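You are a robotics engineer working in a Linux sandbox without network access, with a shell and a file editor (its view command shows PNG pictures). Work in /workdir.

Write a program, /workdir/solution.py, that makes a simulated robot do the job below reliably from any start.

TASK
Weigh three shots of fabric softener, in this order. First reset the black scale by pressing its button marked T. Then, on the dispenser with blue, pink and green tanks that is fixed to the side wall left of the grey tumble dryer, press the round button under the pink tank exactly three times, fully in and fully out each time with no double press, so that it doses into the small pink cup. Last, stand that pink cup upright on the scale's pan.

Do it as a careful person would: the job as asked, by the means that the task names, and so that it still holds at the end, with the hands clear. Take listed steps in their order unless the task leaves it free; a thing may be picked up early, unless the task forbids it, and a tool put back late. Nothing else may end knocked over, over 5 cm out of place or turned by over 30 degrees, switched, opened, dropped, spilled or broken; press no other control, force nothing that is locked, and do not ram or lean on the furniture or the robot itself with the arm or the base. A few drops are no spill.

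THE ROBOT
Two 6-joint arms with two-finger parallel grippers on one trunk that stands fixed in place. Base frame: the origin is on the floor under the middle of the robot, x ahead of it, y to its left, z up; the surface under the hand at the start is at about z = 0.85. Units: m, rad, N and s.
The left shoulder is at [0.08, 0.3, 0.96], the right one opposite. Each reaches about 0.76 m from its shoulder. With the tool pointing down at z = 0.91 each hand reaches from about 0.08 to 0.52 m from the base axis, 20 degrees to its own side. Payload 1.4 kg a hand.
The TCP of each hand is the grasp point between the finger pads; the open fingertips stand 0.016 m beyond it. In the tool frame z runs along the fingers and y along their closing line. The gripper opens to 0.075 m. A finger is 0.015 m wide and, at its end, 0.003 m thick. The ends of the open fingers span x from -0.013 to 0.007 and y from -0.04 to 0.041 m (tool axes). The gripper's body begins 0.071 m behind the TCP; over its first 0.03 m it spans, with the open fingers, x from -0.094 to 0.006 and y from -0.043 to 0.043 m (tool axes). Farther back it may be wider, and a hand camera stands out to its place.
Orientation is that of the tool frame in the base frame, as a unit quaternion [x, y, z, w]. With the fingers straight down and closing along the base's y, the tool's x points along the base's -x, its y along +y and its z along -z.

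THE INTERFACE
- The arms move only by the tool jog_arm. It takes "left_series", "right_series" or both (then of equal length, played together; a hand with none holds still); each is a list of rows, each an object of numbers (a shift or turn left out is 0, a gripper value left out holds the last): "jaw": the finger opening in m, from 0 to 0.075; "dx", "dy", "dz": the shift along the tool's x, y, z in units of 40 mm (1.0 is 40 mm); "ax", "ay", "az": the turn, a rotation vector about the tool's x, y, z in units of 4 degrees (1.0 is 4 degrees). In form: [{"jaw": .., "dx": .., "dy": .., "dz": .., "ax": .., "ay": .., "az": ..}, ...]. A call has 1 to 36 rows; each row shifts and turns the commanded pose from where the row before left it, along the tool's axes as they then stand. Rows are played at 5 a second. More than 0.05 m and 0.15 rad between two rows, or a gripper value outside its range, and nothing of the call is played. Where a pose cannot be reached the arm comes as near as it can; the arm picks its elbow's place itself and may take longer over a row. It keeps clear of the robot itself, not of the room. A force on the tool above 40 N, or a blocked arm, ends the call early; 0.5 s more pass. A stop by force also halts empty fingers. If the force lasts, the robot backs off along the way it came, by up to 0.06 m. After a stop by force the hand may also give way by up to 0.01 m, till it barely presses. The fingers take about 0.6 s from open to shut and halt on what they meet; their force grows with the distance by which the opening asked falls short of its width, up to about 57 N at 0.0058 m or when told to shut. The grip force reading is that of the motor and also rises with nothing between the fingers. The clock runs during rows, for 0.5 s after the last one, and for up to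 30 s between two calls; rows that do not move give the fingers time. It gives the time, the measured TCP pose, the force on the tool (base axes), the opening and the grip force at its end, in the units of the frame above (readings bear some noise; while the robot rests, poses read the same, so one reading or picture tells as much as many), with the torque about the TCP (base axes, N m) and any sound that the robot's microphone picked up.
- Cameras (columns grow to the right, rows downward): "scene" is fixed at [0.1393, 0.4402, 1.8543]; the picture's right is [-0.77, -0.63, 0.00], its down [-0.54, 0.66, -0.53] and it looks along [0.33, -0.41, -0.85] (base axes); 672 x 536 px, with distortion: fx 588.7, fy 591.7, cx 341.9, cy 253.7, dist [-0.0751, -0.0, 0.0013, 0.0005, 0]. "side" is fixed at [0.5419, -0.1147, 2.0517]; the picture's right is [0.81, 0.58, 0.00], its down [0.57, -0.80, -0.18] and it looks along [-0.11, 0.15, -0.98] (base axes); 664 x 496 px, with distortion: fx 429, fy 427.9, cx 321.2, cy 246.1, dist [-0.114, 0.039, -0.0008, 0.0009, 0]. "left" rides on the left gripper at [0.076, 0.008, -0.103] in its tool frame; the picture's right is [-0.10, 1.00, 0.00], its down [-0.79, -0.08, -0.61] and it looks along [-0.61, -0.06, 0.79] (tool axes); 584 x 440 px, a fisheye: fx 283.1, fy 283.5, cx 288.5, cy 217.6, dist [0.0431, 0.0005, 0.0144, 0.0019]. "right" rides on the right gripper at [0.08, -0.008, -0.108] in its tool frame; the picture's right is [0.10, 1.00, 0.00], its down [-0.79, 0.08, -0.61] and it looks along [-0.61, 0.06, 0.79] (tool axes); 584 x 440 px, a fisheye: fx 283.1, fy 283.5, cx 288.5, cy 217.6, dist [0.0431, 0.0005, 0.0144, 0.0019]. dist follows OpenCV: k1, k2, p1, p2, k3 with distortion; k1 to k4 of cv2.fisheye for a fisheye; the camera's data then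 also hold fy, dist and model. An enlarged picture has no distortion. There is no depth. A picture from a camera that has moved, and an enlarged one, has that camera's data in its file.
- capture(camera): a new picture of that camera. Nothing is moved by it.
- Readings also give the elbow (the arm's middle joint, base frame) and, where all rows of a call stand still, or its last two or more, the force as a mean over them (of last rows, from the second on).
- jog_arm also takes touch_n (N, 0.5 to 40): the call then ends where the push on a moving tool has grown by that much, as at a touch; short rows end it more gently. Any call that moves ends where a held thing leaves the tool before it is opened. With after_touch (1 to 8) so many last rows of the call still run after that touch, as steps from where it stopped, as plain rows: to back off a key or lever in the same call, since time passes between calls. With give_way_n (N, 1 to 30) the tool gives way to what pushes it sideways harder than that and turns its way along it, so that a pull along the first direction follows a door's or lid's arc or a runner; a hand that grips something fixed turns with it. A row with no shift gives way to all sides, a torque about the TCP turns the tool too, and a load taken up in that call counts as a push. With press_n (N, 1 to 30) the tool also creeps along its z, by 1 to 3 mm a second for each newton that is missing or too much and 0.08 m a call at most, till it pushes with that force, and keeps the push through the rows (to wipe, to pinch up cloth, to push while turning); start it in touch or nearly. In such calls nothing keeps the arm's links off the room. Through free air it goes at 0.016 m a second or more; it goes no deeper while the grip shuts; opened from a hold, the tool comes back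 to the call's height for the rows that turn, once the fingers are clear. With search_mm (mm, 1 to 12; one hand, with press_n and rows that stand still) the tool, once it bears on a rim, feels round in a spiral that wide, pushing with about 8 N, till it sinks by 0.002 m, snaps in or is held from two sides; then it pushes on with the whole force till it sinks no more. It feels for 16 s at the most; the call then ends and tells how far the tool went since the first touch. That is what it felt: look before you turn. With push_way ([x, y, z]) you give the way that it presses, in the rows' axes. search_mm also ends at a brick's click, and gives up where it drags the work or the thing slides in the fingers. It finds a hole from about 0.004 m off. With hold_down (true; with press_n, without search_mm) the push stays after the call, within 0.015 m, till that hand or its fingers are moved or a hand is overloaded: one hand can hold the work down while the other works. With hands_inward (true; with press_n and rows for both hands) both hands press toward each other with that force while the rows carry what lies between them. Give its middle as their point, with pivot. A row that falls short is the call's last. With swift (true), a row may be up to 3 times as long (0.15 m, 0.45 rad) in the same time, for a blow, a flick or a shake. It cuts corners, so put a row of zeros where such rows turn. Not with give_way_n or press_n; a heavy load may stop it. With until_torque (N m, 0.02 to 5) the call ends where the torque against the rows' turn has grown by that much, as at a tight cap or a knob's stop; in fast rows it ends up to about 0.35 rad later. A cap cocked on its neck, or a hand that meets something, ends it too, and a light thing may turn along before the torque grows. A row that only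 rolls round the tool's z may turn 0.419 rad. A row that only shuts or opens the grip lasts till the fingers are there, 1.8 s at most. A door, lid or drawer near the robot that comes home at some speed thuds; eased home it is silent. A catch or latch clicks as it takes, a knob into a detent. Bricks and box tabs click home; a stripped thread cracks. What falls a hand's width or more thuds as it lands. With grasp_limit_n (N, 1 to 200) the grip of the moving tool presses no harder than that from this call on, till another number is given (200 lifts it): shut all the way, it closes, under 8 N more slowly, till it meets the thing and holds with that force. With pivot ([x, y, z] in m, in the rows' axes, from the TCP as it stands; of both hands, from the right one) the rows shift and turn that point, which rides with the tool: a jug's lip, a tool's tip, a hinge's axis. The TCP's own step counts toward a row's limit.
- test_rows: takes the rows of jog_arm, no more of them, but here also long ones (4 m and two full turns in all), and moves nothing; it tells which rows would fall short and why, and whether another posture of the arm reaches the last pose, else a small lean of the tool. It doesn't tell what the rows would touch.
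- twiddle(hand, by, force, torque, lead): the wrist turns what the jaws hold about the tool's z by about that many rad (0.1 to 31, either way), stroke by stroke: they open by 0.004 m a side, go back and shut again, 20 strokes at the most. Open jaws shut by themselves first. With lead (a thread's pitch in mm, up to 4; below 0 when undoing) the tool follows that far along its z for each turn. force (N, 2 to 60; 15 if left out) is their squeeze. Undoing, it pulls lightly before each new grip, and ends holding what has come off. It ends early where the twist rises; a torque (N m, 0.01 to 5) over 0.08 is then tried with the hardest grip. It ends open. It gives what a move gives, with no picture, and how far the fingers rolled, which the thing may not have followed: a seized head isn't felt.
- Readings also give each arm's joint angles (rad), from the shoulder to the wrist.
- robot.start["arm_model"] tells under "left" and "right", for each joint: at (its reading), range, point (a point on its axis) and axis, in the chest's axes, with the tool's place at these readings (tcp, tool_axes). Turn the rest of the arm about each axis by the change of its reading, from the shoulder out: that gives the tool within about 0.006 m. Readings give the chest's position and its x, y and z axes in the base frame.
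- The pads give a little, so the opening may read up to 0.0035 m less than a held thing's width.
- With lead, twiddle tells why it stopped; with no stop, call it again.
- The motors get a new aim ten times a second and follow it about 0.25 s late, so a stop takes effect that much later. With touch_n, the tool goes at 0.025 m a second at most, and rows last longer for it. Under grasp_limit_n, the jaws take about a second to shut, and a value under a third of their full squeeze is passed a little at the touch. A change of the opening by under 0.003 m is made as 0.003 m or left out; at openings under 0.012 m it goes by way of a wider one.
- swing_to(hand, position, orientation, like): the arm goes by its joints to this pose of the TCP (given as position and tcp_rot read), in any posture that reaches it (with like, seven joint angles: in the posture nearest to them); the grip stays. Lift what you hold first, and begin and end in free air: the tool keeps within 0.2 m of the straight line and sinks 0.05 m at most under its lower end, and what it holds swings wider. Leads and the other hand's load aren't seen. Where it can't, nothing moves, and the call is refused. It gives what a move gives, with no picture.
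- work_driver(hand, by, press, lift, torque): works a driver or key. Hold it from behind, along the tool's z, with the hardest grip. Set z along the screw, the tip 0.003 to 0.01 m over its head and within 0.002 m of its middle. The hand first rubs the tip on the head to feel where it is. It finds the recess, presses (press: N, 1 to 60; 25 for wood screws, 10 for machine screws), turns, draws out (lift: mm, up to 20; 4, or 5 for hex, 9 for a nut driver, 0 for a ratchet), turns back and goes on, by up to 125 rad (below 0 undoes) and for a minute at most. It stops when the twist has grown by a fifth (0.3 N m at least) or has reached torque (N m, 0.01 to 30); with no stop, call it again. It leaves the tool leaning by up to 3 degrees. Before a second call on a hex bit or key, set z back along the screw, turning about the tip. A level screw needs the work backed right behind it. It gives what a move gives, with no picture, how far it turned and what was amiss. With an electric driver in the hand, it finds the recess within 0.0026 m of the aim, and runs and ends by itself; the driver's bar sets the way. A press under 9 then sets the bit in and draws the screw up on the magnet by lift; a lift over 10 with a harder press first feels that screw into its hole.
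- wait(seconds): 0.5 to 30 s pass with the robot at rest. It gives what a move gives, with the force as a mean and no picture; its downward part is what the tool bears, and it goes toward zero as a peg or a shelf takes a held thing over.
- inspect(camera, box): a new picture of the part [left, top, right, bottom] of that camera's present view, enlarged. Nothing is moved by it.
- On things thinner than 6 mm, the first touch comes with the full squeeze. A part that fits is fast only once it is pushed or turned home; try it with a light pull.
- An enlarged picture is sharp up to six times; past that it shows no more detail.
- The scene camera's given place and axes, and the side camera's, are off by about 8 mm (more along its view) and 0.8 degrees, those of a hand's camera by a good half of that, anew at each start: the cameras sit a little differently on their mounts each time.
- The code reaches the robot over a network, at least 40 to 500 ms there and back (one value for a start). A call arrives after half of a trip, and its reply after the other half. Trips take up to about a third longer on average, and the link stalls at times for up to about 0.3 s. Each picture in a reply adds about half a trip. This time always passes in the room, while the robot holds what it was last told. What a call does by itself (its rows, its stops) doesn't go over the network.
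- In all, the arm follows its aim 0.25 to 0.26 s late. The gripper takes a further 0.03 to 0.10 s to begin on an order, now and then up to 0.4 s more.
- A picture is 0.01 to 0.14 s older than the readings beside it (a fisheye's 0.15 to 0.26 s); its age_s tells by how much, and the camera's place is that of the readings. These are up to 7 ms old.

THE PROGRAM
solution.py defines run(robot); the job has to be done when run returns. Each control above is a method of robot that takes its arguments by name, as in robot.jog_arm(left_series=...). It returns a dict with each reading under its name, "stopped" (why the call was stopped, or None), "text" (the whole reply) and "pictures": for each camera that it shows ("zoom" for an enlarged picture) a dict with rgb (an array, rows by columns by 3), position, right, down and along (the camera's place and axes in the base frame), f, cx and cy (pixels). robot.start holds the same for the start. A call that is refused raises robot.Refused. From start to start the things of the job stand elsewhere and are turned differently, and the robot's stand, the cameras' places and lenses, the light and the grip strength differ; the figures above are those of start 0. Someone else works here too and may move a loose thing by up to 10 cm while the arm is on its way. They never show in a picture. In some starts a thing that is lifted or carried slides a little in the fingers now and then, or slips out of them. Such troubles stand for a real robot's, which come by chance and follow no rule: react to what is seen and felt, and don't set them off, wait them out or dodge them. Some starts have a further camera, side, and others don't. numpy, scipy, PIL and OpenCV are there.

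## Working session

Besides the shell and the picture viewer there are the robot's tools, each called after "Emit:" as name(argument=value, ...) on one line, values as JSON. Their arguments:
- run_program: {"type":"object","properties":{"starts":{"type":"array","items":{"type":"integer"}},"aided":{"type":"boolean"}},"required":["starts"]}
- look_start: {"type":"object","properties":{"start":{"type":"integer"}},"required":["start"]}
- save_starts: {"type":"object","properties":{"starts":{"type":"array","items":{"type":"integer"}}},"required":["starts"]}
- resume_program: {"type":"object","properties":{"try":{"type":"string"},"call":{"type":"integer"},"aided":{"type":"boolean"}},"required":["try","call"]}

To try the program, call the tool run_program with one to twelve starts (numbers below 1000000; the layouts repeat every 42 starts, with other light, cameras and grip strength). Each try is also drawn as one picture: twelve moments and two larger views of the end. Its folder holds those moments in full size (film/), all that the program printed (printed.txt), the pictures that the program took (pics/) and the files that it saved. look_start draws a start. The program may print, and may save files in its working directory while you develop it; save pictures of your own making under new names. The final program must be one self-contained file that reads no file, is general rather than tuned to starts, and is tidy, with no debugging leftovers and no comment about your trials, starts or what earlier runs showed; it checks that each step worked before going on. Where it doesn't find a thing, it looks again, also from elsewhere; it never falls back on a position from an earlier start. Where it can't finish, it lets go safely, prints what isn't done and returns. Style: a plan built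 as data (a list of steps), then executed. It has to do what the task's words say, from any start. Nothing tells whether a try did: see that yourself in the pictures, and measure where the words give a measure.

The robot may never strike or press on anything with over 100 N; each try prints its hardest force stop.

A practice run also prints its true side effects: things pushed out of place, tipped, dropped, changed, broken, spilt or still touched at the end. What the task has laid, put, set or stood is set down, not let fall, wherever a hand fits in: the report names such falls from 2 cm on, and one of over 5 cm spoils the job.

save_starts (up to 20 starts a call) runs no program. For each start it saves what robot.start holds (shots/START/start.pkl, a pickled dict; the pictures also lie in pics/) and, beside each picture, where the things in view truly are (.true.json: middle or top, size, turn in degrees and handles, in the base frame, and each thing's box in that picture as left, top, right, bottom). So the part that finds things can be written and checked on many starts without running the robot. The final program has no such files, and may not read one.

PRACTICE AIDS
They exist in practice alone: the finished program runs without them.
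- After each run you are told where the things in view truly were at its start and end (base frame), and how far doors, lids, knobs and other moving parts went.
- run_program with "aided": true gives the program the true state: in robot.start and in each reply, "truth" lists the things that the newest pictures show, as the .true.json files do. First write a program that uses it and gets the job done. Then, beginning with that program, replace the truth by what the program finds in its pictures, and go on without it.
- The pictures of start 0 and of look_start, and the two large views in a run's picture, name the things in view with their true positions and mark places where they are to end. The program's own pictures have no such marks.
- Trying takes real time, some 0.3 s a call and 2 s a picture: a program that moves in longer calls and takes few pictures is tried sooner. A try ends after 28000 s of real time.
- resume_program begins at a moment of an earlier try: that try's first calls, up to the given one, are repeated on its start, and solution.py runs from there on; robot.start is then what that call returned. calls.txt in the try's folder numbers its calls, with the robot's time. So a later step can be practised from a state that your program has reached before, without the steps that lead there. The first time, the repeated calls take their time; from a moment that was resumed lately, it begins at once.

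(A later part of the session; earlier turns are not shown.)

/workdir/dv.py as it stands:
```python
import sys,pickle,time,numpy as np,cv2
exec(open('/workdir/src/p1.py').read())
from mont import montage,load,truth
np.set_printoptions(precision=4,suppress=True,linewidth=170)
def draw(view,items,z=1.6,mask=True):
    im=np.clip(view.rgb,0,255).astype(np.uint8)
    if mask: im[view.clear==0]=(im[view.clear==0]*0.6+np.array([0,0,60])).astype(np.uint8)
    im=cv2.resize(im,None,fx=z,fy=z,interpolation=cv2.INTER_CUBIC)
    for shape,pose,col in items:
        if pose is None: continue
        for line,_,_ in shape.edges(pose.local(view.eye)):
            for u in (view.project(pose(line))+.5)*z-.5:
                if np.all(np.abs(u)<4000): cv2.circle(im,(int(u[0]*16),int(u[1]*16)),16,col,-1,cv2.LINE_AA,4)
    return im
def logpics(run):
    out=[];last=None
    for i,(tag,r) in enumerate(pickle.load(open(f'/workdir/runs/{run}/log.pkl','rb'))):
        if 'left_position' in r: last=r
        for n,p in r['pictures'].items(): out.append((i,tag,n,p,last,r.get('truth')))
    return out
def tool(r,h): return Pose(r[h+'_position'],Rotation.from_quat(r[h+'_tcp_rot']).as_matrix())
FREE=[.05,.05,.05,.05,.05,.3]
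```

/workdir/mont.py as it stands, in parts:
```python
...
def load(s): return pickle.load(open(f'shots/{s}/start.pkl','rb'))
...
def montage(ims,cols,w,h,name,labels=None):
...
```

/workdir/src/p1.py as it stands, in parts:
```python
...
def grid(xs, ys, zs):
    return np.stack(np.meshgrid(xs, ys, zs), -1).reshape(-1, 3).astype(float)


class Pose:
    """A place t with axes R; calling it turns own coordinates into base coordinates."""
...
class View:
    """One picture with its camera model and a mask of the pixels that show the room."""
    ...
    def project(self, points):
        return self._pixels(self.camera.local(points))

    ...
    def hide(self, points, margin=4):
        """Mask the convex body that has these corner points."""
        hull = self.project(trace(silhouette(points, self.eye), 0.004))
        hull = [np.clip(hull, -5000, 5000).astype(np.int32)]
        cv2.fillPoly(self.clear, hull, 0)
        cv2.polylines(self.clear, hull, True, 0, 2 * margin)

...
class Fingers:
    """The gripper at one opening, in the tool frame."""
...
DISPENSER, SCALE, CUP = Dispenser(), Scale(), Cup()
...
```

```bash
cd /workdir; cut -c1-175 runs/007_start2/printed.txt | head -150; cat >> dv.py <<'EOF'
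SH={'the scale':SCALE,'the dispenser':DISPENSER,'the pink cup':CUP}
def devlog(run):
    import glob
    return pickle.load(open(glob.glob(f'/workdir/runs/{run}*/dev.pkl')[0],'rb'))
def mkview(rec):
    v=View(rec['picture'],rec['eye'])
    for p,m in rec['hides']: v.hide(p,m)
    return v
EOF
cat > show.py <<'EOF'
from dv import *
L=devlog(sys.argv[1]);idx=[int(a) for a in sys.argv[2:]] or range(len(L['views']))
ims=[];lab=[]
for i in idx:
    rec=L['views'][i];v=mkview(rec);items=[]
    by={}
    for f in L['fits']:
        if f[0]==i and (f[1] not in by or f[6]+f[7]>by[f[1]][6]+by[f[1]][7]): by[f[1]]=f
    for n,f in by.items(): items.append((SH.get(n) or Fingers(0.075),Pose(*f[5]),(0,255,0)))
    im=draw(v,items)
    for e in L.get('edges',[]):
        if e[0]==i and e[2]:
            for u in (v.project(Pose(*e[1])(Pose(*e[2])(grid(np.arange(-.1,.3,.01),0,0))))+.5)*1.6-.5: cv2.circle(im,(int(u[0]),int(u[1])),2,(255,0,0),-1)
    ims.append(im);lab.append(f"{i} {rec['step'][:16]} "+' '.join(f'{f[6]:.2f}/{f[7]:.2f}' for f in by.values()))
if len(ims)<=4: montage(ims,2,934,704,'my/s0.png',lab)
else:
    for k in range(0,len(ims),16): montage(ims[k:k+16],4,490,370,f'my/s{k//16}.png',lab[k:k+16])
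print(len(ims))
EOF
python3 show.py 007
```

```text
== find the scale
  1 t2.0 r n7 p [ 0.2526 -0.2994  0.9238] lag [-2.7 -1.2  0.5] rot [-0.   0.  -0.1] f [4.2, 0.1, -0.9] gap 0.075  
  2 t4.4 r n9 p [ 0.3591 -0.2997  1.0942] lag [ 0.8 -0.3  5.8] rot [-0.2 -1.3  0.2] f [0.7, -0.7, -1.5] gap 0.075  
      calib right True 1.0 [4.6 2.  1. ]
  4 t9.8 r n1 p [ 0.3599 -0.2996  1.0979] lag [ 0.  -0.4  2.1] rot [-0.2 -0.6 -0.1] f [-0.4, -0.3, -2.3] gap 0.0002  
  5 t10.8 r n2 p [ 0.3599 -0.2996  1.098 ] lag [ 0.  -0.4  2. ] rot [-0.1 -0.5  0. ] f [-0.6, -0.9, -1.6] gap 0.0002  
      fit v1 the scale agree 0.75 like 0.85 t [ 0.6611 -0.2447  0.859 ] lean [-4.6  0.1] yaw -46.2 moved [ 25.  10. -10.] err [18.  2. -9.]
== reset the scale
  7 t14.3 r n13 p [ 0.5302 -0.2105  0.9899] lag [ 2.1  2.  -3.3] rot [-0.3  0.5 -0.5] f [-7.3, -2.1, -2.8] gap 0.0002  
      fit v2 the scale agree 0.76 like 0.98 t [ 0.6511 -0.2418  0.8658] lean [-2.8 -1.1] yaw -43.7 moved [-10. -16.   1.] err [ 8.  5. -2.]
      fit v2 the scale agree 0.76 like 0.98 t [ 0.6512 -0.2418  0.8657] lean [-2.8 -1.1] yaw -43.6 moved [ 8.  3. -5.] err [ 8.  5. -2.]
  9 t16.3 r n6 p [ 0.5513 -0.2135  0.9104] lag [-1.4 -1.3 -7.1] rot [-0.1  0.8  0.3] f [-0.6, 1.0, 2.3] gap 0.0002  
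  10 t17.3 r n2 p [ 0.545  -0.2175  0.8962] lag [ 1.5 -0.6  3.4] rot [-0.2 -0.6  0.1] f [3.0, 1.3, -0.4] gap 0.0002  
  11 t18.3 r n2 p [ 0.5481 -0.2169  0.9079] lag [ 1.2 -0.5  2.2] rot [-0.2 -0.   0.1] f [-3.2, -0.6, -1.6] gap 0.0002  
      fit v3 the scale agree 0.67 like 0.94 t [ 0.6537 -0.2407  0.8664] lean [-2. -2.] yaw -43.8 moved [ 5. -5.  4.] err [11.  6. -2.]
      fit v3 the scale agree 0.67 like 0.94 t [ 0.653  -0.2409  0.867 ] lean [-2.4 -1.5] yaw -43.8 moved [-2. -2.  6.] err [10.  6. -1.]
  13 t19.3 r n1 p [ 0.5486 -0.2179  0.9078] lag [ 2.2 -1.1 -1.7] rot [-0.2 -0.   0.1] f [-6.8, -0.3, -0.2] gap 0.0002  
  14 t20.1 r n1 p [ 0.5511 -0.2188  0.908 ] lag [ 1.  -1.3 -5.9] rot [-0.3  0.6 -0. ] f [-2.2, 0.9, 0.6] gap 0.0002  
  15 t20.9 r n1 p [ 0.5531 -0.2191  0.9065] lag [-1.1 -1.7 -8.4] rot [-0.3  0.9 -0. ] f [0.3, 0.2, 2.7] gap 0.0002  
  16 t21.6 r n1 p [ 0.5508 -0.22    0.8989] lag [ 0.1 -1.3 -4.8] rot [-0.3  0.6 -0. ] f [0.7, -0.2, 0.6] gap 0.0002  
  17 t22.4 r n1 p [ 0.5508 -0.2202  0.8957] lag [ 0.2 -1.1 -5.6] rot [-0.3  0.6 -0. ] f [1.3, 0.8, 1.4] gap 0.0002  
  18 t23.2 r n1 p [ 0.5524 -0.2197  0.8943] lag [-1.3 -1.6 -8.2] rot [-0.3  0.9 -0. ] f [1.2, 1.5, 2.1] gap 0.0002  
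  19 t24.0 r n1 p [ 0.5506 -0.2204  0.8882] lag [-0.3 -1.1 -6.1] rot [-0.3  0.6 -0. ] f [-3.3, 0.3, 1.4] gap 0.0002  
  20 t24.8 r n1 p [ 0.5513 -0.2205  0.8865] lag [-1.  -1.  -8.4] rot [-0.3  0.8 -0. ] f [0.5, 0.3, 2.9] gap 0.0002 [('powder s', 0.0006)] 
  21 t25.6 r n1 p [ 0.5512 -0.2208  0.885 ] lag [ -0.9  -0.7 -10.9] rot [-0.3  0.9 -0. ] f [2.4, 0.9, 4.3] gap 0.0002 [('powder s', 0.002)] ['heard: click']
  22 t26.7 r n3 p [ 0.5513 -0.2207  0.8845] lag [ -1.   -0.8 -17.4] rot [-0.2  1.  -0. ] f [5.3, 1.9, 8.3] gap 0.0002 [('powder s', 0.002)] 
  23 t28.7 r n7 p [ 0.5495 -0.2189  0.9196] lag [-0.2  1.5  0.5] rot [-0.1  0.1  0.2] f [-3.7, -0.8, -1.6] gap 0.0002  
  24 t30.1 r n4 p [ 0.5215 -0.2242  0.9743] lag [ 0.  -0.8  8.7] rot [-0.3 -1.1  0.3] f [-2.2, -0.4, -1.4] gap 0.0002  
== find the dispenser
  25 t31.5 l n4 p [0.2528 0.2998 0.9246] lag [-2.9  0.7  0.1] rot [-0.   0.2 -0.1] f [0.3, 0.9, -0.8] gap 0.075  
  26 t34.6 l n13 p [0.3036 0.2474 1.1763] lag [0.8 0.6 3.7] rot [-0.1 -0.8  0.2] f [0.1, 0.5, -0.9] gap 0.075  
      calib left True 0.9528301886792453 [-0.2  2.3  4.4]
  28 t40.1 l n1 p [0.3047 0.2471 1.1789] lag [-0.3  0.9  1.1] rot [-0.1 -0.1  0. ] f [0.4, 0.6, 0.2] gap 0.0002  
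  29 t41.1 l n2 p [0.3047 0.2471 1.1789] lag [-0.3  0.9  1.1] rot [-0.1 -0.1  0. ] f [0.4, 0.0, 0.4] gap 0.0002  
      fit v5 the dispenser agree 0.88 like 0.89 t [0.557  0.3078 1.1635] lean [0.9 1.6] yaw 46.4 moved [ 8. -2.  3.] err [ 1.  6. -8.]
== face the dispenser
  31 t44.4 l n11 p [0.4694 0.2191 1.2494] lag [1.2 0.4 0.2] rot [-0.4 -0.3  0.2] f [-2.3, 2.6, -4.4] gap 0.0002  
      fit v6 the dispenser agree 0.60 like 0.89 t [0.5559 0.312  1.1723] lean [3.6 1.3] yaw 44.0 moved [-1.  4.  3.] err [-0. 10.  0.]
      fit v6 the dispenser agree 0.60 like 0.89 t [0.5561 0.312  1.1723] lean [3.6 1.3] yaw 44.1 moved [-14.   0.  -3.] err [ 0. 10.  0.]
== dose the first shot
  33 t47.0 l n9 p [0.4936 0.2614 1.1032] lag [-0.1  2.2  2.1] rot [ 0.3 -0.2 -0.2] f [2.9, -2.7, 2.3] gap 0.0002  
      fit v7 the pink cup agree 0.84 like 0.92 t [0.568  0.3235 0.9993] lean [1.9 0.7] yaw 90.0 moved [-5.  2.  3.] err [-3.  6. -1.]
      fit v7 the pink cup agree 0.84 like 0.92 t [0.5679 0.3235 0.9994] lean [1.8 0.8] yaw 83.0 moved [-6. -3.  3.] err [-3.  7. -1.]
  35 t49.1 l n6 p [0.5269 0.28   1.1763] lag [0.6 2.2 0.8] rot [-0.4 -0.3 -0.3] f [-0.8, 0.0, -1.4] gap 0.0002  
      fit v8 the dispenser agree 0.48 like 0.90 t [0.5603 0.3048 1.1669] lean [2.4 1.4] yaw 46.3 moved [ 3. -2. -2.] err [ 4.  3. -5.]
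      fit v8 the dispenser agree 0.52 like 0.90 t [0.5606 0.3046 1.1669] lean [2.4 1.3] yaw 46.4 moved [-2.  2.  1.] err [ 5.  3. -5.]
  37 t50.3 l n1 p [0.53   0.2825 1.1741] lag [2.4 0.7 1.3] rot [ 0.  -0.4 -0.4] f [-3.7, 0.1, -1.3] gap 0.0002  
  38 t51.1 l n1 p [0.5355 0.2832 1.1735] lag [1.6 1.  1.4] rot [ 0.1 -0.5 -0.4] f [-3.9, 0.2, -3.1] gap 0.0002  
  39 t51.9 l n1 p [0.538  0.2862 1.1734] lag [2.5 0.3 1.3] rot [ 0.2 -0.4 -0.3] f [-5.0, 1.1, -2.2] gap 0.0002  
  40 t52.7 l n1 p [0.542  0.2883 1.1731] lag [2.1 0.3 1.5] rot [ 0.2 -0.5 -0.4] f [-3.8, 0.7, -1.9] gap 0.0002  
  41 t53.4 l n1 p [0.5441 0.2911 1.1727] lag [3.  0.2 1.9] rot [ 0.3 -0.4 -0.4] f [-3.8, 1.1, -2.7] gap 0.0002  
  42 t54.2 l n1 p [0.5456 0.2919 1.1726] lag [4.2 2.3 2. ] rot [ 0.2 -0.5 -0.6] f [-8.2, 0.8, -4.6] gap 0.0002 [('softener', 0.0007)] 
  43 t55.0 l n1 p [0.5474 0.2939 1.1725] lag [5.2 3.2 2.1] rot [ 0.  -0.5 -0.6] f [-8.3, -2.2, -4.2] gap 0.0002 [('softener', 0.0028)] 
  44 t55.8 l n1 p [0.5492 0.2953 1.1724] lag [6.2 4.7 2.2] rot [ 0.1 -0.5 -0.7] f [-12.0, 0.9, -5.9] gap 0.0002 [('softener', 0.005)] ['heard: click']
  45 t57.2 l n4 p [0.5496 0.2963 1.1724] lag [14.  12.4  2.2] rot [ 0.2 -1.1 -2.1] f [-15.6, -4.4, -3.6] gap 0.0002 [('softener', 0.005)] 
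  46 t59.1 l n7 p [0.523  0.2744 1.1724] lag [-2.3  0.6  4.7] rot [ 0.1 -0.6 -1.1] f [3.0, -0.9, 0.2] gap 0.0002  
== dose the second shot
  47 t60.8 l n5 p [0.4893 0.262  1.108 ] lag [-1.2 -0.6  4.5] rot [ 0.4  0.  -0.6] f [2.2, 1.0, -0.3] gap 0.0002  
      fit v9 the pink cup agree 0.77 like 0.92 t [0.5694 0.3219 0.9994] lean [1.4 0.7] yaw 90.0 moved [ 1. -1.  0.] err [-2.  5. -1.]
      fit v9 the pink cup agree 0.76 like 0.91 t [0.5692 0.3218 0.9995] lean [1.4 0.8] yaw 93.4 moved [-0.  1.  0.] err [-2.  5. -0.]
  49 t62.5 l n5 p [0.5293 0.2742 1.1749] lag [1.4 1.  2.5] rot [-0.4 -0.5 -0.3] f [-3.3, 1.0, -1.7] gap 0.0002  
      fit v10 the dispenser agree 0.48 like 0.90 t [0.5574 0.3046 1.1686] lean [2.  2.7] yaw 45.9 moved [-3.  0.  2.] err [ 1.  3. -3.]
      fit v10 the dispenser agree 0.49 like 0.90 t [0.5598 0.3046 1.1684] lean [2.3 1.7] yaw 46.3 moved [-3.  4.  3.] err [ 4.  3. -4.]
  51 t63.6 l n1 p [0.5314 0.277  1.1746] lag [2.1 1.1 2.7] rot [-0.1 -0.5 -0.2] f [-3.6, 0.6, -2.3] gap 0.0002  
  52 t64.4 l n1 p [0.5338 0.2801 1.1743] lag [2.6 0.8 3. ] rot [ 0.2 -0.5 -0.3] f [-4.3, 1.4, -2.2] gap 0.0002  
  53 t65.1 l n1 p [0.5372 0.2831 1.1752] lag [2.3 0.4 2.3] rot [ 0.3 -0.4 -0.2] f [-6.3, 2.1, -3.3] gap 0.0002  
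  54 t65.9 l n1 p [0.5399 0.2859 1.1747] lag [2.5 0.3 2.5] rot [ 0.3 -0.4 -0.2] f [-3.4, 0.2, -0.7] gap 0.0002  
  55 t66.7 l n1 p [0.5433 0.2881 1.1747] lag [2.1 0.8 2.5] rot [ 0.2 -0.4 -0.1] f [-5.5, 1.2, -3.2] gap 0.0002  
  56 t67.5 l n1 p [0.5453 0.291  1.1751] lag [2.7 0.9 2.1] rot [ 0.3 -0.5 -0.2] f [-5.6, 0.7, -2.1] gap 0.0002  
  57 t68.3 l n1 p [0.547  0.2926 1.1752] lag [3.8 2.2 2. ] rot [ 0.3 -0.4 -0.4] f [-6.4, 0.0, -3.1] gap 0.0002 [('softener', 0.0021)] 
  58 t69.0 l n1 p [0.5481 0.2937 1.175 ] lag [5.4 4.  2.2] rot [ 0.2 -0.5 -0.6] f [-8.7, -0.5, -4.9] gap 0.0002 [('softener', 0.0036)] ['heard: click']
  59 t70.4 l n4 p [0.5498 0.2954 1.1751] lag [12.  10.9  2.1] rot [ 0.4 -0.8 -1.8] f [-12.8, -4.6, -4.3] gap 0.0002 [('softener', 0.005)] 
  60 t72.4 l n7 p [0.5272 0.2678 1.1756] lag [-3.4  0.2  1.8] rot [-0.1 -0.4 -0.4] f [2.8, 0.0, 0.9] gap 0.0002  
== dose the third shot
  61 t74.0 l n5 p [0.4918 0.2577 1.1097] lag [-3.6  2.   0. ] rot [-0.1  0.2  0.4] f [3.8, -2.3, 1.4] gap 0.0002  
      fit v11 the pink cup agree 0.78 like 0.92 t [0.5674 0.3228 0.9999] lean [1.2 1. ] yaw 90.0 moved [-2.  2.  0.] err [-4.  6. -0.]
      fit v11 the pink cup agree 0.78 like 0.92 t [0.5677 0.3232 0.9999] lean [1.3 1. ] yaw 93.0 moved [-6. -3.  0.] err [-3.  6. -0.]
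  63 t75.8 l n5 p [0.5267 0.2753 1.1777] lag [ 0.8  2.8 -3.2] rot [-0.7  0.1  0.5] f [-0.3, 0.1, 1.9] gap 0.0002  
      fit v12 the dispenser agree 0.54 like 0.90 t [0.5608 0.3045 1.1666] lean [2.7 1. ] yaw 46.5 moved [ 1.  0. -2.] err [ 5.  2. -5.]
      fit v12 the dispenser agree 0.54 like 0.90 t [0.5608 0.3045 1.1666] lean [2.7 1. ] yaw 46.5 moved [-1.  3.  2.] err [ 5.  2. -5.]
  65 t76.9 l n1 p [0.5299 0.2774 1.174 ] lag [ 1.6  2.4 -2.2] rot [-0.3  0.1  0.3] f [-1.1, -0.1, 1.2] gap 0.0002  
  66 t77.6 l n1 p [0.5326 0.2814 1.1715] lag [ 2.7  0.4 -0.5] rot [-0.1 -0.1  0.1] f [-6.6, 1.6, -4.1] gap 0.0002  
  67 t78.4 l n1 p [0.5371 0.2831 1.1694] lag [2.2 0.3 2. ] rot [ 0.  -0.1 -0.2] f [-4.7, 0.5, -2.1] gap 0.0002  
  68 t79.2 l n1 p [0.5405 0.2858 1.1724] lag [ 2.2 -0.   0.4] rot [-0.  -0.   0.2] f [-4.2, 1.5, -2.5] gap 0.0002  
  69 t80.0 l n1 p [0.5437 0.2888 1.171 ] lag [ 2.1 -0.4  1.8] rot [-0.1 -0.1 -0.1] f [-4.3, 2.0, -2.0] gap 0.0002  
  70 t80.8 l n1 p [0.5459 0.2905 1.1722] lag [2.9 0.5 1.2] rot [-0.2 -0.1 -0.1] f [-4.5, -0.2, -1.9] gap 0.0002  
  71 t81.5 l n1 p [0.5471 0.2915 1.1721] lag [4.4 2.4 1.3] rot [-0.2 -0.  -0.2] f [-5.4, -1.2, -1.8] gap 0.0002 [('softener', 0.0013)] 
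  72 t82.3 l n1 p [0.549 0.293 1.172] lag [5.3 3.8 1.4] rot [-0.1 -0.1 -0.3] f [-7.3, -0.8, -2.4] gap 0.0002 [('softener', 0.0036)] ['heard: click']
  73 t83.9 l n5 p [0.5505 0.2951 1.172 ] lag [12.  10.4  1.4] rot [-0.2 -0.5 -1.7] f [-13.5, -3.6, -3.8] gap 0.0002 [('softener', 0.005)] 
  74 t85.9 l n7 p [0.5248 0.2714 1.1735] lag [-4.2 -0.5  1. ] rot [-0.3 -0.1 -0.4] f [4.6, -0.5, 1.7] gap 0.0002  
== choose a spot on the dryer
  75 t87.8 r n7 p [ 0.3924 -0.2642  1.0811] lag [-4.2 -2.  -1.1] rot [-0.2  0.5  0.1] f [2.6, 1.2, 2.6] gap 0.0002  
      fit v13 the scale agree 0.75 like 0.96 t [ 0.6582 -0.2423  0.8605] lean [-3.7 -0.9] yaw -44.6 moved [ 6. -3. -3.] err [15.  5. -8.]
      fit v13 the scale agree 0.75 like 0.96 t [ 0.6577 -0.2424  0.8609] lean [-3.7 -0.8] yaw -44.6 moved [ 17.   5. -10.] err [15.  5. -7.]
      edge (array([ 0.0014, -0.156 , -0.018 ]), np.float64(0.5))
  77 t91.2 r n12 p [ 0.2045 -0.5348  1.1228] lag [ 2.9 -3.2 -2.8] rot [-0.3 -0.  -0.1] f [0.8, 1.6, 0.0] gap 0.0002  
== stand the cup on the dryer
  78 t92.5 l n1 p [0.5238 0.2714 1.1724] lag [-3.2 -0.5  2.1] rot [ 0.  -0.1 -0.3] f [3.0, -0.9, 0.8] gap 0.075  
  79 t94.1 l n5 p [0.4898 0.2604 1.1083] lag [-2.9 -0.6  2.2] rot [ 0.4  0.4 -0.4] f [2.7, -1.8, 0.9] gap 0.075  
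      fit v14 the pink cup agree 0.79 like 0.91 t [0.5682 0.3219 0.9993] lean [1.2 0.9] yaw 90.0 moved [ 0. -0. -1.] err [-3.  5. -1.]
      fit v14 the pink cup agree 0.79 like 0.91 t [0.5683 0.322  0.9993] lean [1.2 0.9] yaw 108.7 moved [-3. -1. -1.] err [-3.  5. -1.]
  81 t95.9 l n5 p [0.5158 0.2776 1.0501] lag [-0.5  2.9 -3.8] rot [-0.5 -0.1  0.6] f [0.2, -0.2, 1.9] gap 0.075  
  82 t96.9 l n2 p [0.5172 0.2833 1.0446] lag [ 0.5  0.7 -4.3] rot [-0.1  0.   0.6] f [0.5, -0.5, 1.8] gap 0.075  
  83 t97.8 l n2 p [0.5178 0.2818 1.0403] lag [ 0.9  0.  -0.5] rot [-0.  -0.3  0.1] f [-0.9, -0.5, 1.5] gap 0.075  
  84 t98.8 l n2 p [0.5178 0.2813 1.0407] lag [ 1.3 -0.1  2.9] rot [-0.  -0.3  0.1] f [-1.8, 1.5, -1.4] gap 0.075  
      fit v15 the pink cup agree 0.90 like 0.54 t [0.5689 0.3162 0.9955] lean [1.1 1. ] yaw 90.0 moved [ 0. -5. -4.] err [-2. -1. -5.]
      fit v15 the pink cup agree 0.36 like 0.70 t [0.5614 0.3101 1.0058] lean [0.7 0.8] yaw 98.0 moved [14. 10.  7.] err [-10.  -7.   6.]
  86 t100.6 l n5 p [0.5683 0.3159 1.0363] lag [ 2.5 -0.4  0.1] rot [ 0.2 -0.4  0. ] f [-4.3, 0.7, -0.8] gap 0.075  
  87 t101.6 l n2 p [0.5695 0.3158 1.0338] lag [ 2.4 -0.6 -0.3] rot [ 0.2 -0.4  0. ] f [-2.9, 0.4, -0.1] gap 0.075  
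      fit v16 the pink cup agree 0.20 like 0.27 t [0.5718 0.3157 0.9957] lean [0.1 0. ] yaw 90.0 moved [2. 0. 0.] err [ 1. -1. -4.]
      fit v16 the pink cup agree 0.00 like 0.73 t [0.5372 0.2763 0.9955] lean [0. 0.] yaw 78.5 moved [0. 0. 0.] err [-34. -41.  -5.]
      NOT FOUND the pink cup 16
  89 t103.3 l n5 p [0.5237 0.2816 1.044 ] lag [-5.5 -0.5  0.1] rot [-0.1 -0.1  0.1] f [3.9, -2.0, -0.7] gap 0.075  
  90 t104.9 l n5 p [0.4897 0.2617 1.1071] lag [ 0.4 -1.4  1.3] rot [ 0.2  0.1 -0.2] f [-0.9, 1.2, -1.7] gap 0.075  
  91 t106.5 l n5 p [0.4459 0.2267 1.1789] lag [ 0.3 -1.3  1. ] rot [-0.4 -0.3  0.1] f [-1.9, 3.5, -4.1] gap 0.075  
      fit v17 the pink cup agree 0.99 like 0.90 t [0.5662 0.325  1.0028] lean [1.6 0.7] yaw 90.0 moved [-3.  9.  7.] err [-5.  8.  3.]
      fit v17 the pink cup agree 0.99 like 0.90 t [0.5668 0.3256 1.0027] lean [1.6 0.6] yaw 104.8 moved [-2. -2.  7.] err [-4.  9.  3.]
  93 t108.5 l n6 p [0.49   0.2612 1.1121] lag [-1.  -0.2  0.1] rot [0.1 0.1 0.1] f [-1.9, -0.9, -0.4] gap 0.075  
      fit v18 the pink cup agree 0.80 like 0.91 t [0.5671 0.3228 0.9994] lean [1.7 0.5] yaw 90.0 moved [ 1. -1. -3.] err [-4.  6. -1.]
      fit v18 the pink cup agree 0.81 like 0.91 t [0.5671 0.3228 0.9994] lean [1.5 0.6] yaw 64.6 moved [-5. -3. -3.] err [-4.  6. -1.]
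  95 t110.2 l n5 p [0.5175 0.2791 1.049 ] lag [-1.7  2.5 -4.7] rot [-0.5  0.3  0.9] f [-0.6, -1.6, 0.6] gap 0.075  
  96 t111.2 l n2 p [0.5162 0.2821 1.0445] lag [-1.1  2.1 -5. ] rot [-0.3  0.2  0.8] f [-0.3, -1.5, 1.9] gap 0.075  
      fit v19 the pink cup agree 0.92 like 0.56 t [0.5691 0.3187 0.9952] lean [1.3 1.1] yaw 90.0 moved [ 2. -3. -4.] err [-2.  2. -5.]
      fit v19 the pink cup agree 0.42 like 0.63 t [0.5629 0.3133 1.0018] lean [1. 1.] yaw 79.6 moved [11.  8.  2.] err [-8. -4.  2.]
  98 t113.0 l n5 p [0.5666 0.3184 1.0274] lag [2.  1.7 0.9] rot [ 0.  -0.3  0. ] f [-6.5, 1.0, -0.2] gap 0.075  
  99 t114.0 l n2 p [0.5708 0.3184 1.0362] lag [ 0.9  1.2 -2.1] rot [-0.   0.2  0.7] f [-3.0, 0.2, -0.4] gap 0.075  
  100 t114.9 l n2 p [0.5708 0.3181 1.0361] lag [-0.2  1.1 -5. ] rot [-0.   0.2  0.7] f [-2.3, -0.3, 0.9] gap 0.075  
  101 t115.9 l n2 p [0.5708 0.3176 1.0345] lag [-1.2  1.5 -6.3] rot [-0.   0.2  0.7] f [-0.7, -0.9, 1.9] gap 0.075  
      fit v20 the pink cup agree 0.09 like 0.41 t [0.5721 0.3142 0.995 ] lean [0.1 0. ] yaw 90.0 moved [ 2. -4. -0.] err [ 1. -3. -5.]
      fit v20 the pink cup agree 0.00 like 0.73 t [0.5383 0.2782 0.9952] lean [0. 0.] yaw 99.4 moved [0. 0. 0.] err [-33. -39.  -5.]
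      NOT FOUND the pink cup 20
  103 t117.7 l n5 p [0.5212 0.2806 1.044 ] lag [-4.4  1.1  0.2] rot [-0.2  0.   0.1] f [2.5, 0.4, -0.1] gap 0.075  
  104 t119.2 l n5 p [0.4895 0.2642 1.1102] lag [-0.8 -1.9  1.1] rot [0.2 0.1 0.1] f [-2.4, 2.0, -2.5] gap 0.075  
  105 t120.8 l n5 p [0.4452 0.2294 1.1839] lag [-0.3 -1.9 -1.1] rot [-0.4 -0.3  0.2] f [-2.3, 3.5, -4.0] gap 0.075  
      fit v21 the pink cup agree 1.00 like 0.90 t [0.5667 0.3257 1.0024] lean [1.6 0.6] yaw 90.0 moved [-3.  8.  7.] err [-4.  9.  2.]
      fit v21 the pink cup agree 1.00 like 0.90 t [0.5666 0.3256 1.0025] lean [1.6 0.6] yaw 56.7 moved [1. 1. 7.] err [-4.  9.  2.]
  107 t122.8 l n6 p [0.4887 0.2598 1.1103] lag [ 0.   1.1 -0.5] rot [0.  0.  0.2] f [1.2, -1.7, 1.5] gap 0.075  
      fit v22 the pink cup agree 0.78 like 0.91 t [0.5675 0.3232 0.9993] lean [1.3 0.9] yaw 90.0 moved [ 1. -2. -3.] err [-3.  6. -1.]
      fit v22 the pink cup agree 0.78 like 0.91 t [0.5675 0.3232 0.9993] lean [1.3 0.9] yaw 120.1 moved [-1.  0. -3.] err [-4.  6. -1.]
  109 t124.5 l n5 p [0.5192 0.2808 1.0493] lag [-1.8  2.6 -5.8] rot [-0.3  0.2  0.7] f [-1.0, -0.5, 2.5] gap 0.075  
  110 t125.5 l n2 p [0.5165 0.2822 1.0426] lag [-0.9  2.6 -4.3] rot [-0.2  0.1  0.5] f [-0.2, -0.6, 1.1] gap 0.075  
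      fit v23 the pink cup agree 0.93 like 0.57 t [0.5697 0.3189 0.9954] lean [1.3 1.2] yaw 90.0 moved [ 2. -4. -4.] err [-1.  2. -5.]
      fit v23 the pink cup agree 0.37 like 0.65 t [0.5623 0.3126 1.0025] lean [1. 1.] yaw 72.3 moved [13. 11.  3.] err [-9. -4.  3.]
  112 t127.3 l n5 p [0.5651 0.3197 1.028 ] lag [4.3 1.1 1.1] rot [ 0.2 -0.3 -0.1] f [-3.9, 1.0, 0.4] gap 0.075  
  113 t128.3 l n2 p [0.5724 0.3186 1.0371] lag [ 2.2  0.7 -2.6] rot [0.1 0.4 0.5] f [-3.9, 0.2, 0.0] gap 0.075  
  114 t129.2 l n2 p [0.5727 0.3182 1.0364] lag [-0.2  0.7 -5.6] rot [0.1 0.4 0.5] f [-0.2, 0.1, 1.7] gap 0.075  
  115 t130.2 l n2 p [0.571  0.3187 1.0322] lag [-0.8  0.2 -4.5] rot [0.2 0.2 0.4] f [0.4, -0.7, 1.8] gap 0.075  
      fit v24 the pink cup agree 0.05 like 0.31 t [0.5728 0.3146 0.9953] lean [0.1 0. ] yaw 90.0 moved [ 2. -4. -0.] err [ 2. -2. -5.]
      fit v24 the pink cup agree 0.00 like 0.76 t [0.5388 0.2791 0.9954] lean [0. 0.] yaw 81.0 moved [0. 0. 0.] err [-32. -38.  -5.]
      NOT FOUND the pink cup 24
30
```

View /workdir/my/s0.png

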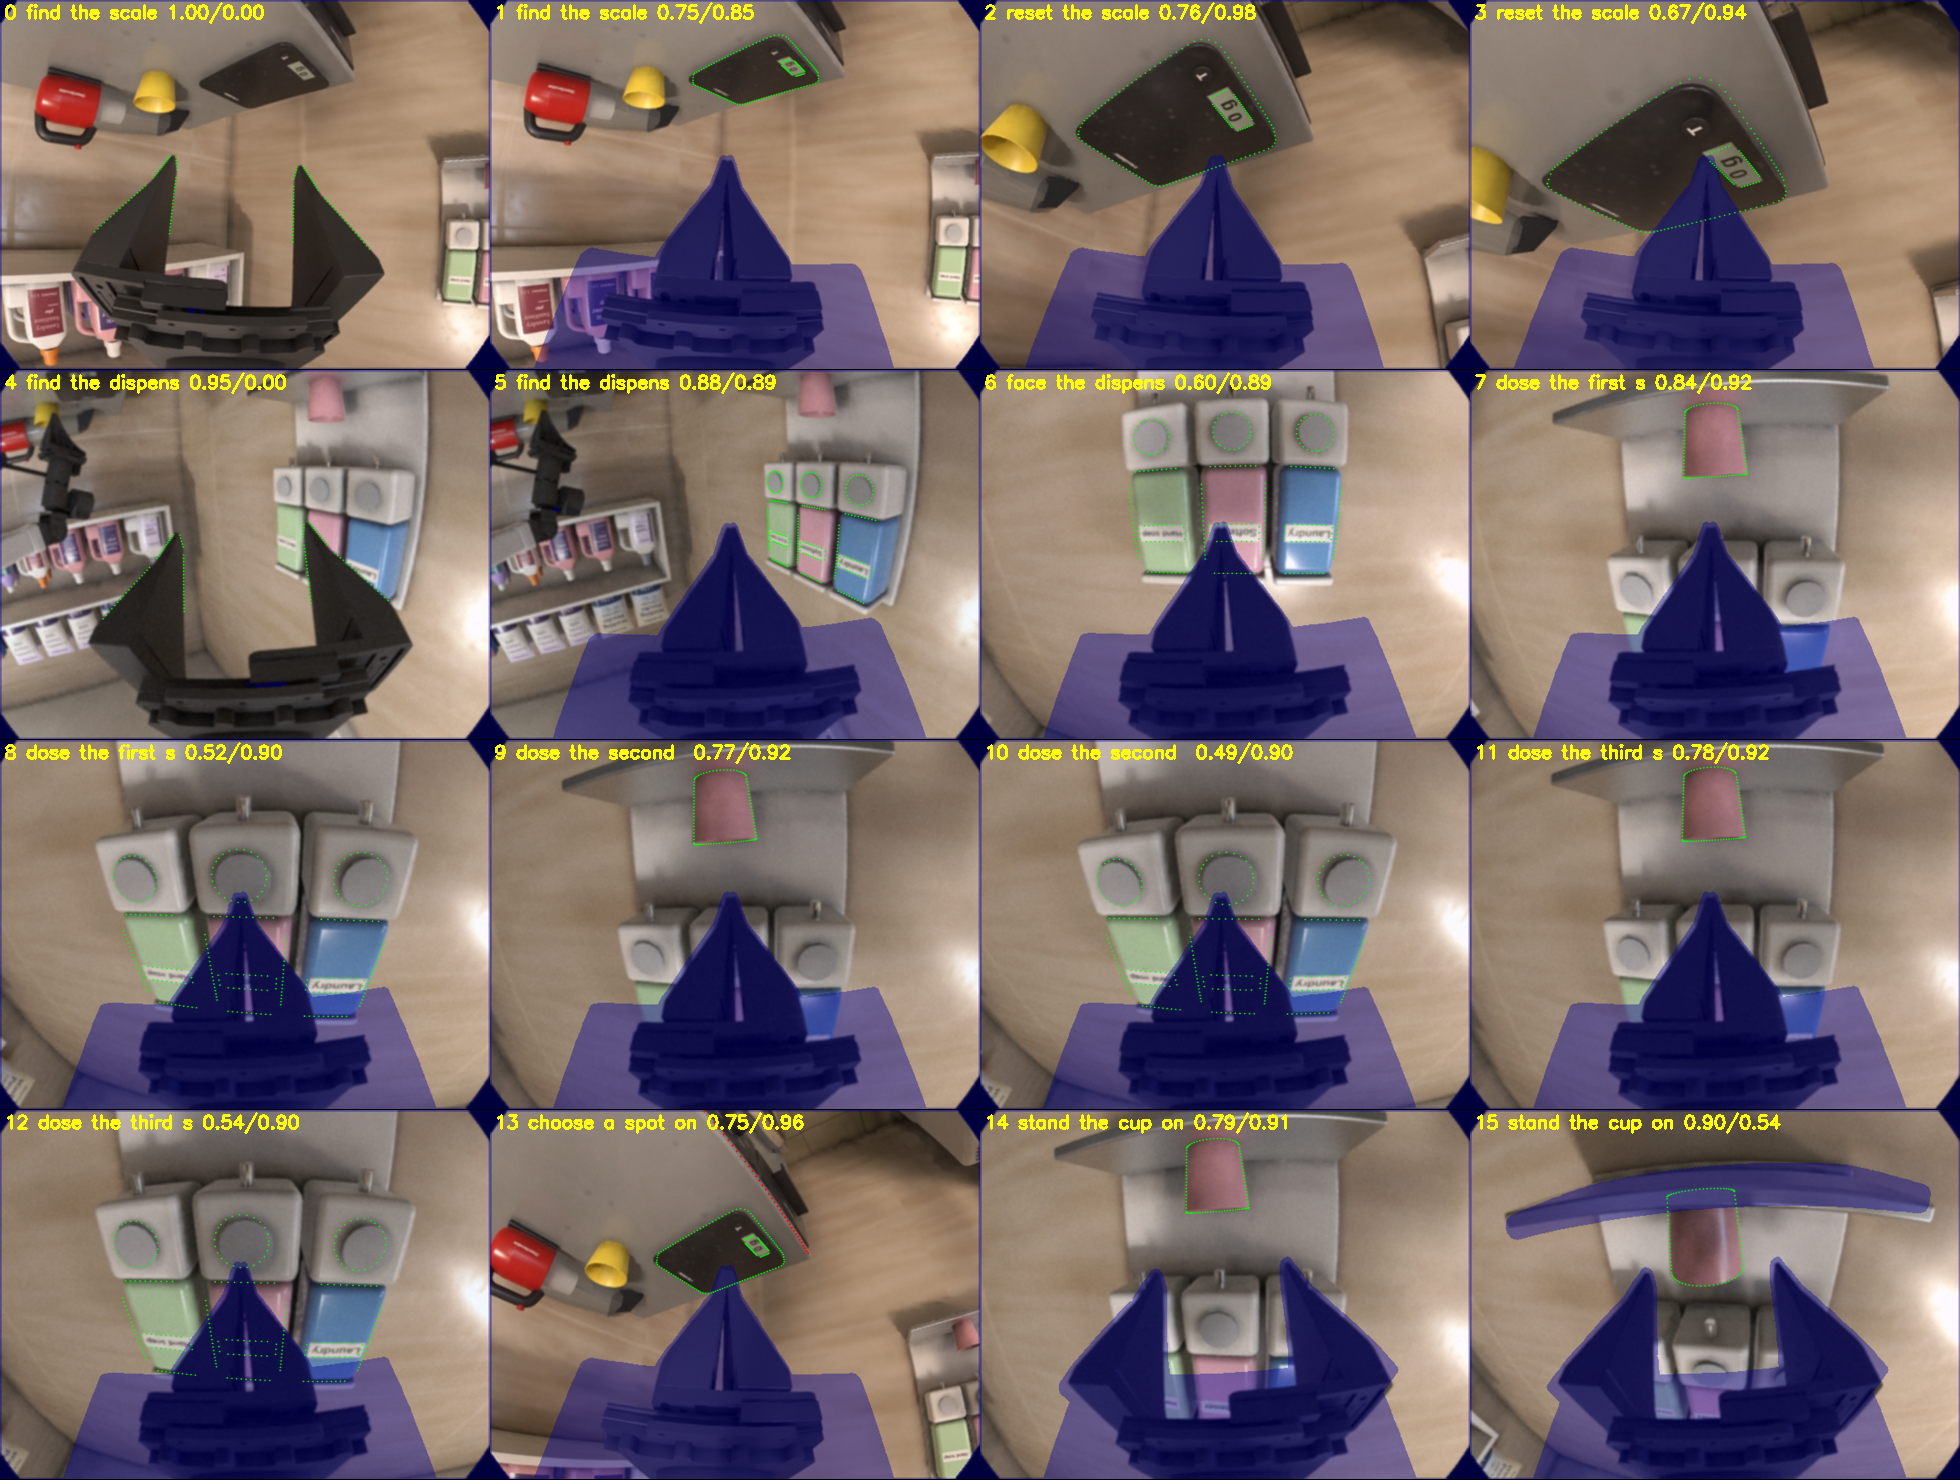

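```bash
cd /workdir; python3 show.py 007 16 15 3 8
```

```text
4
```

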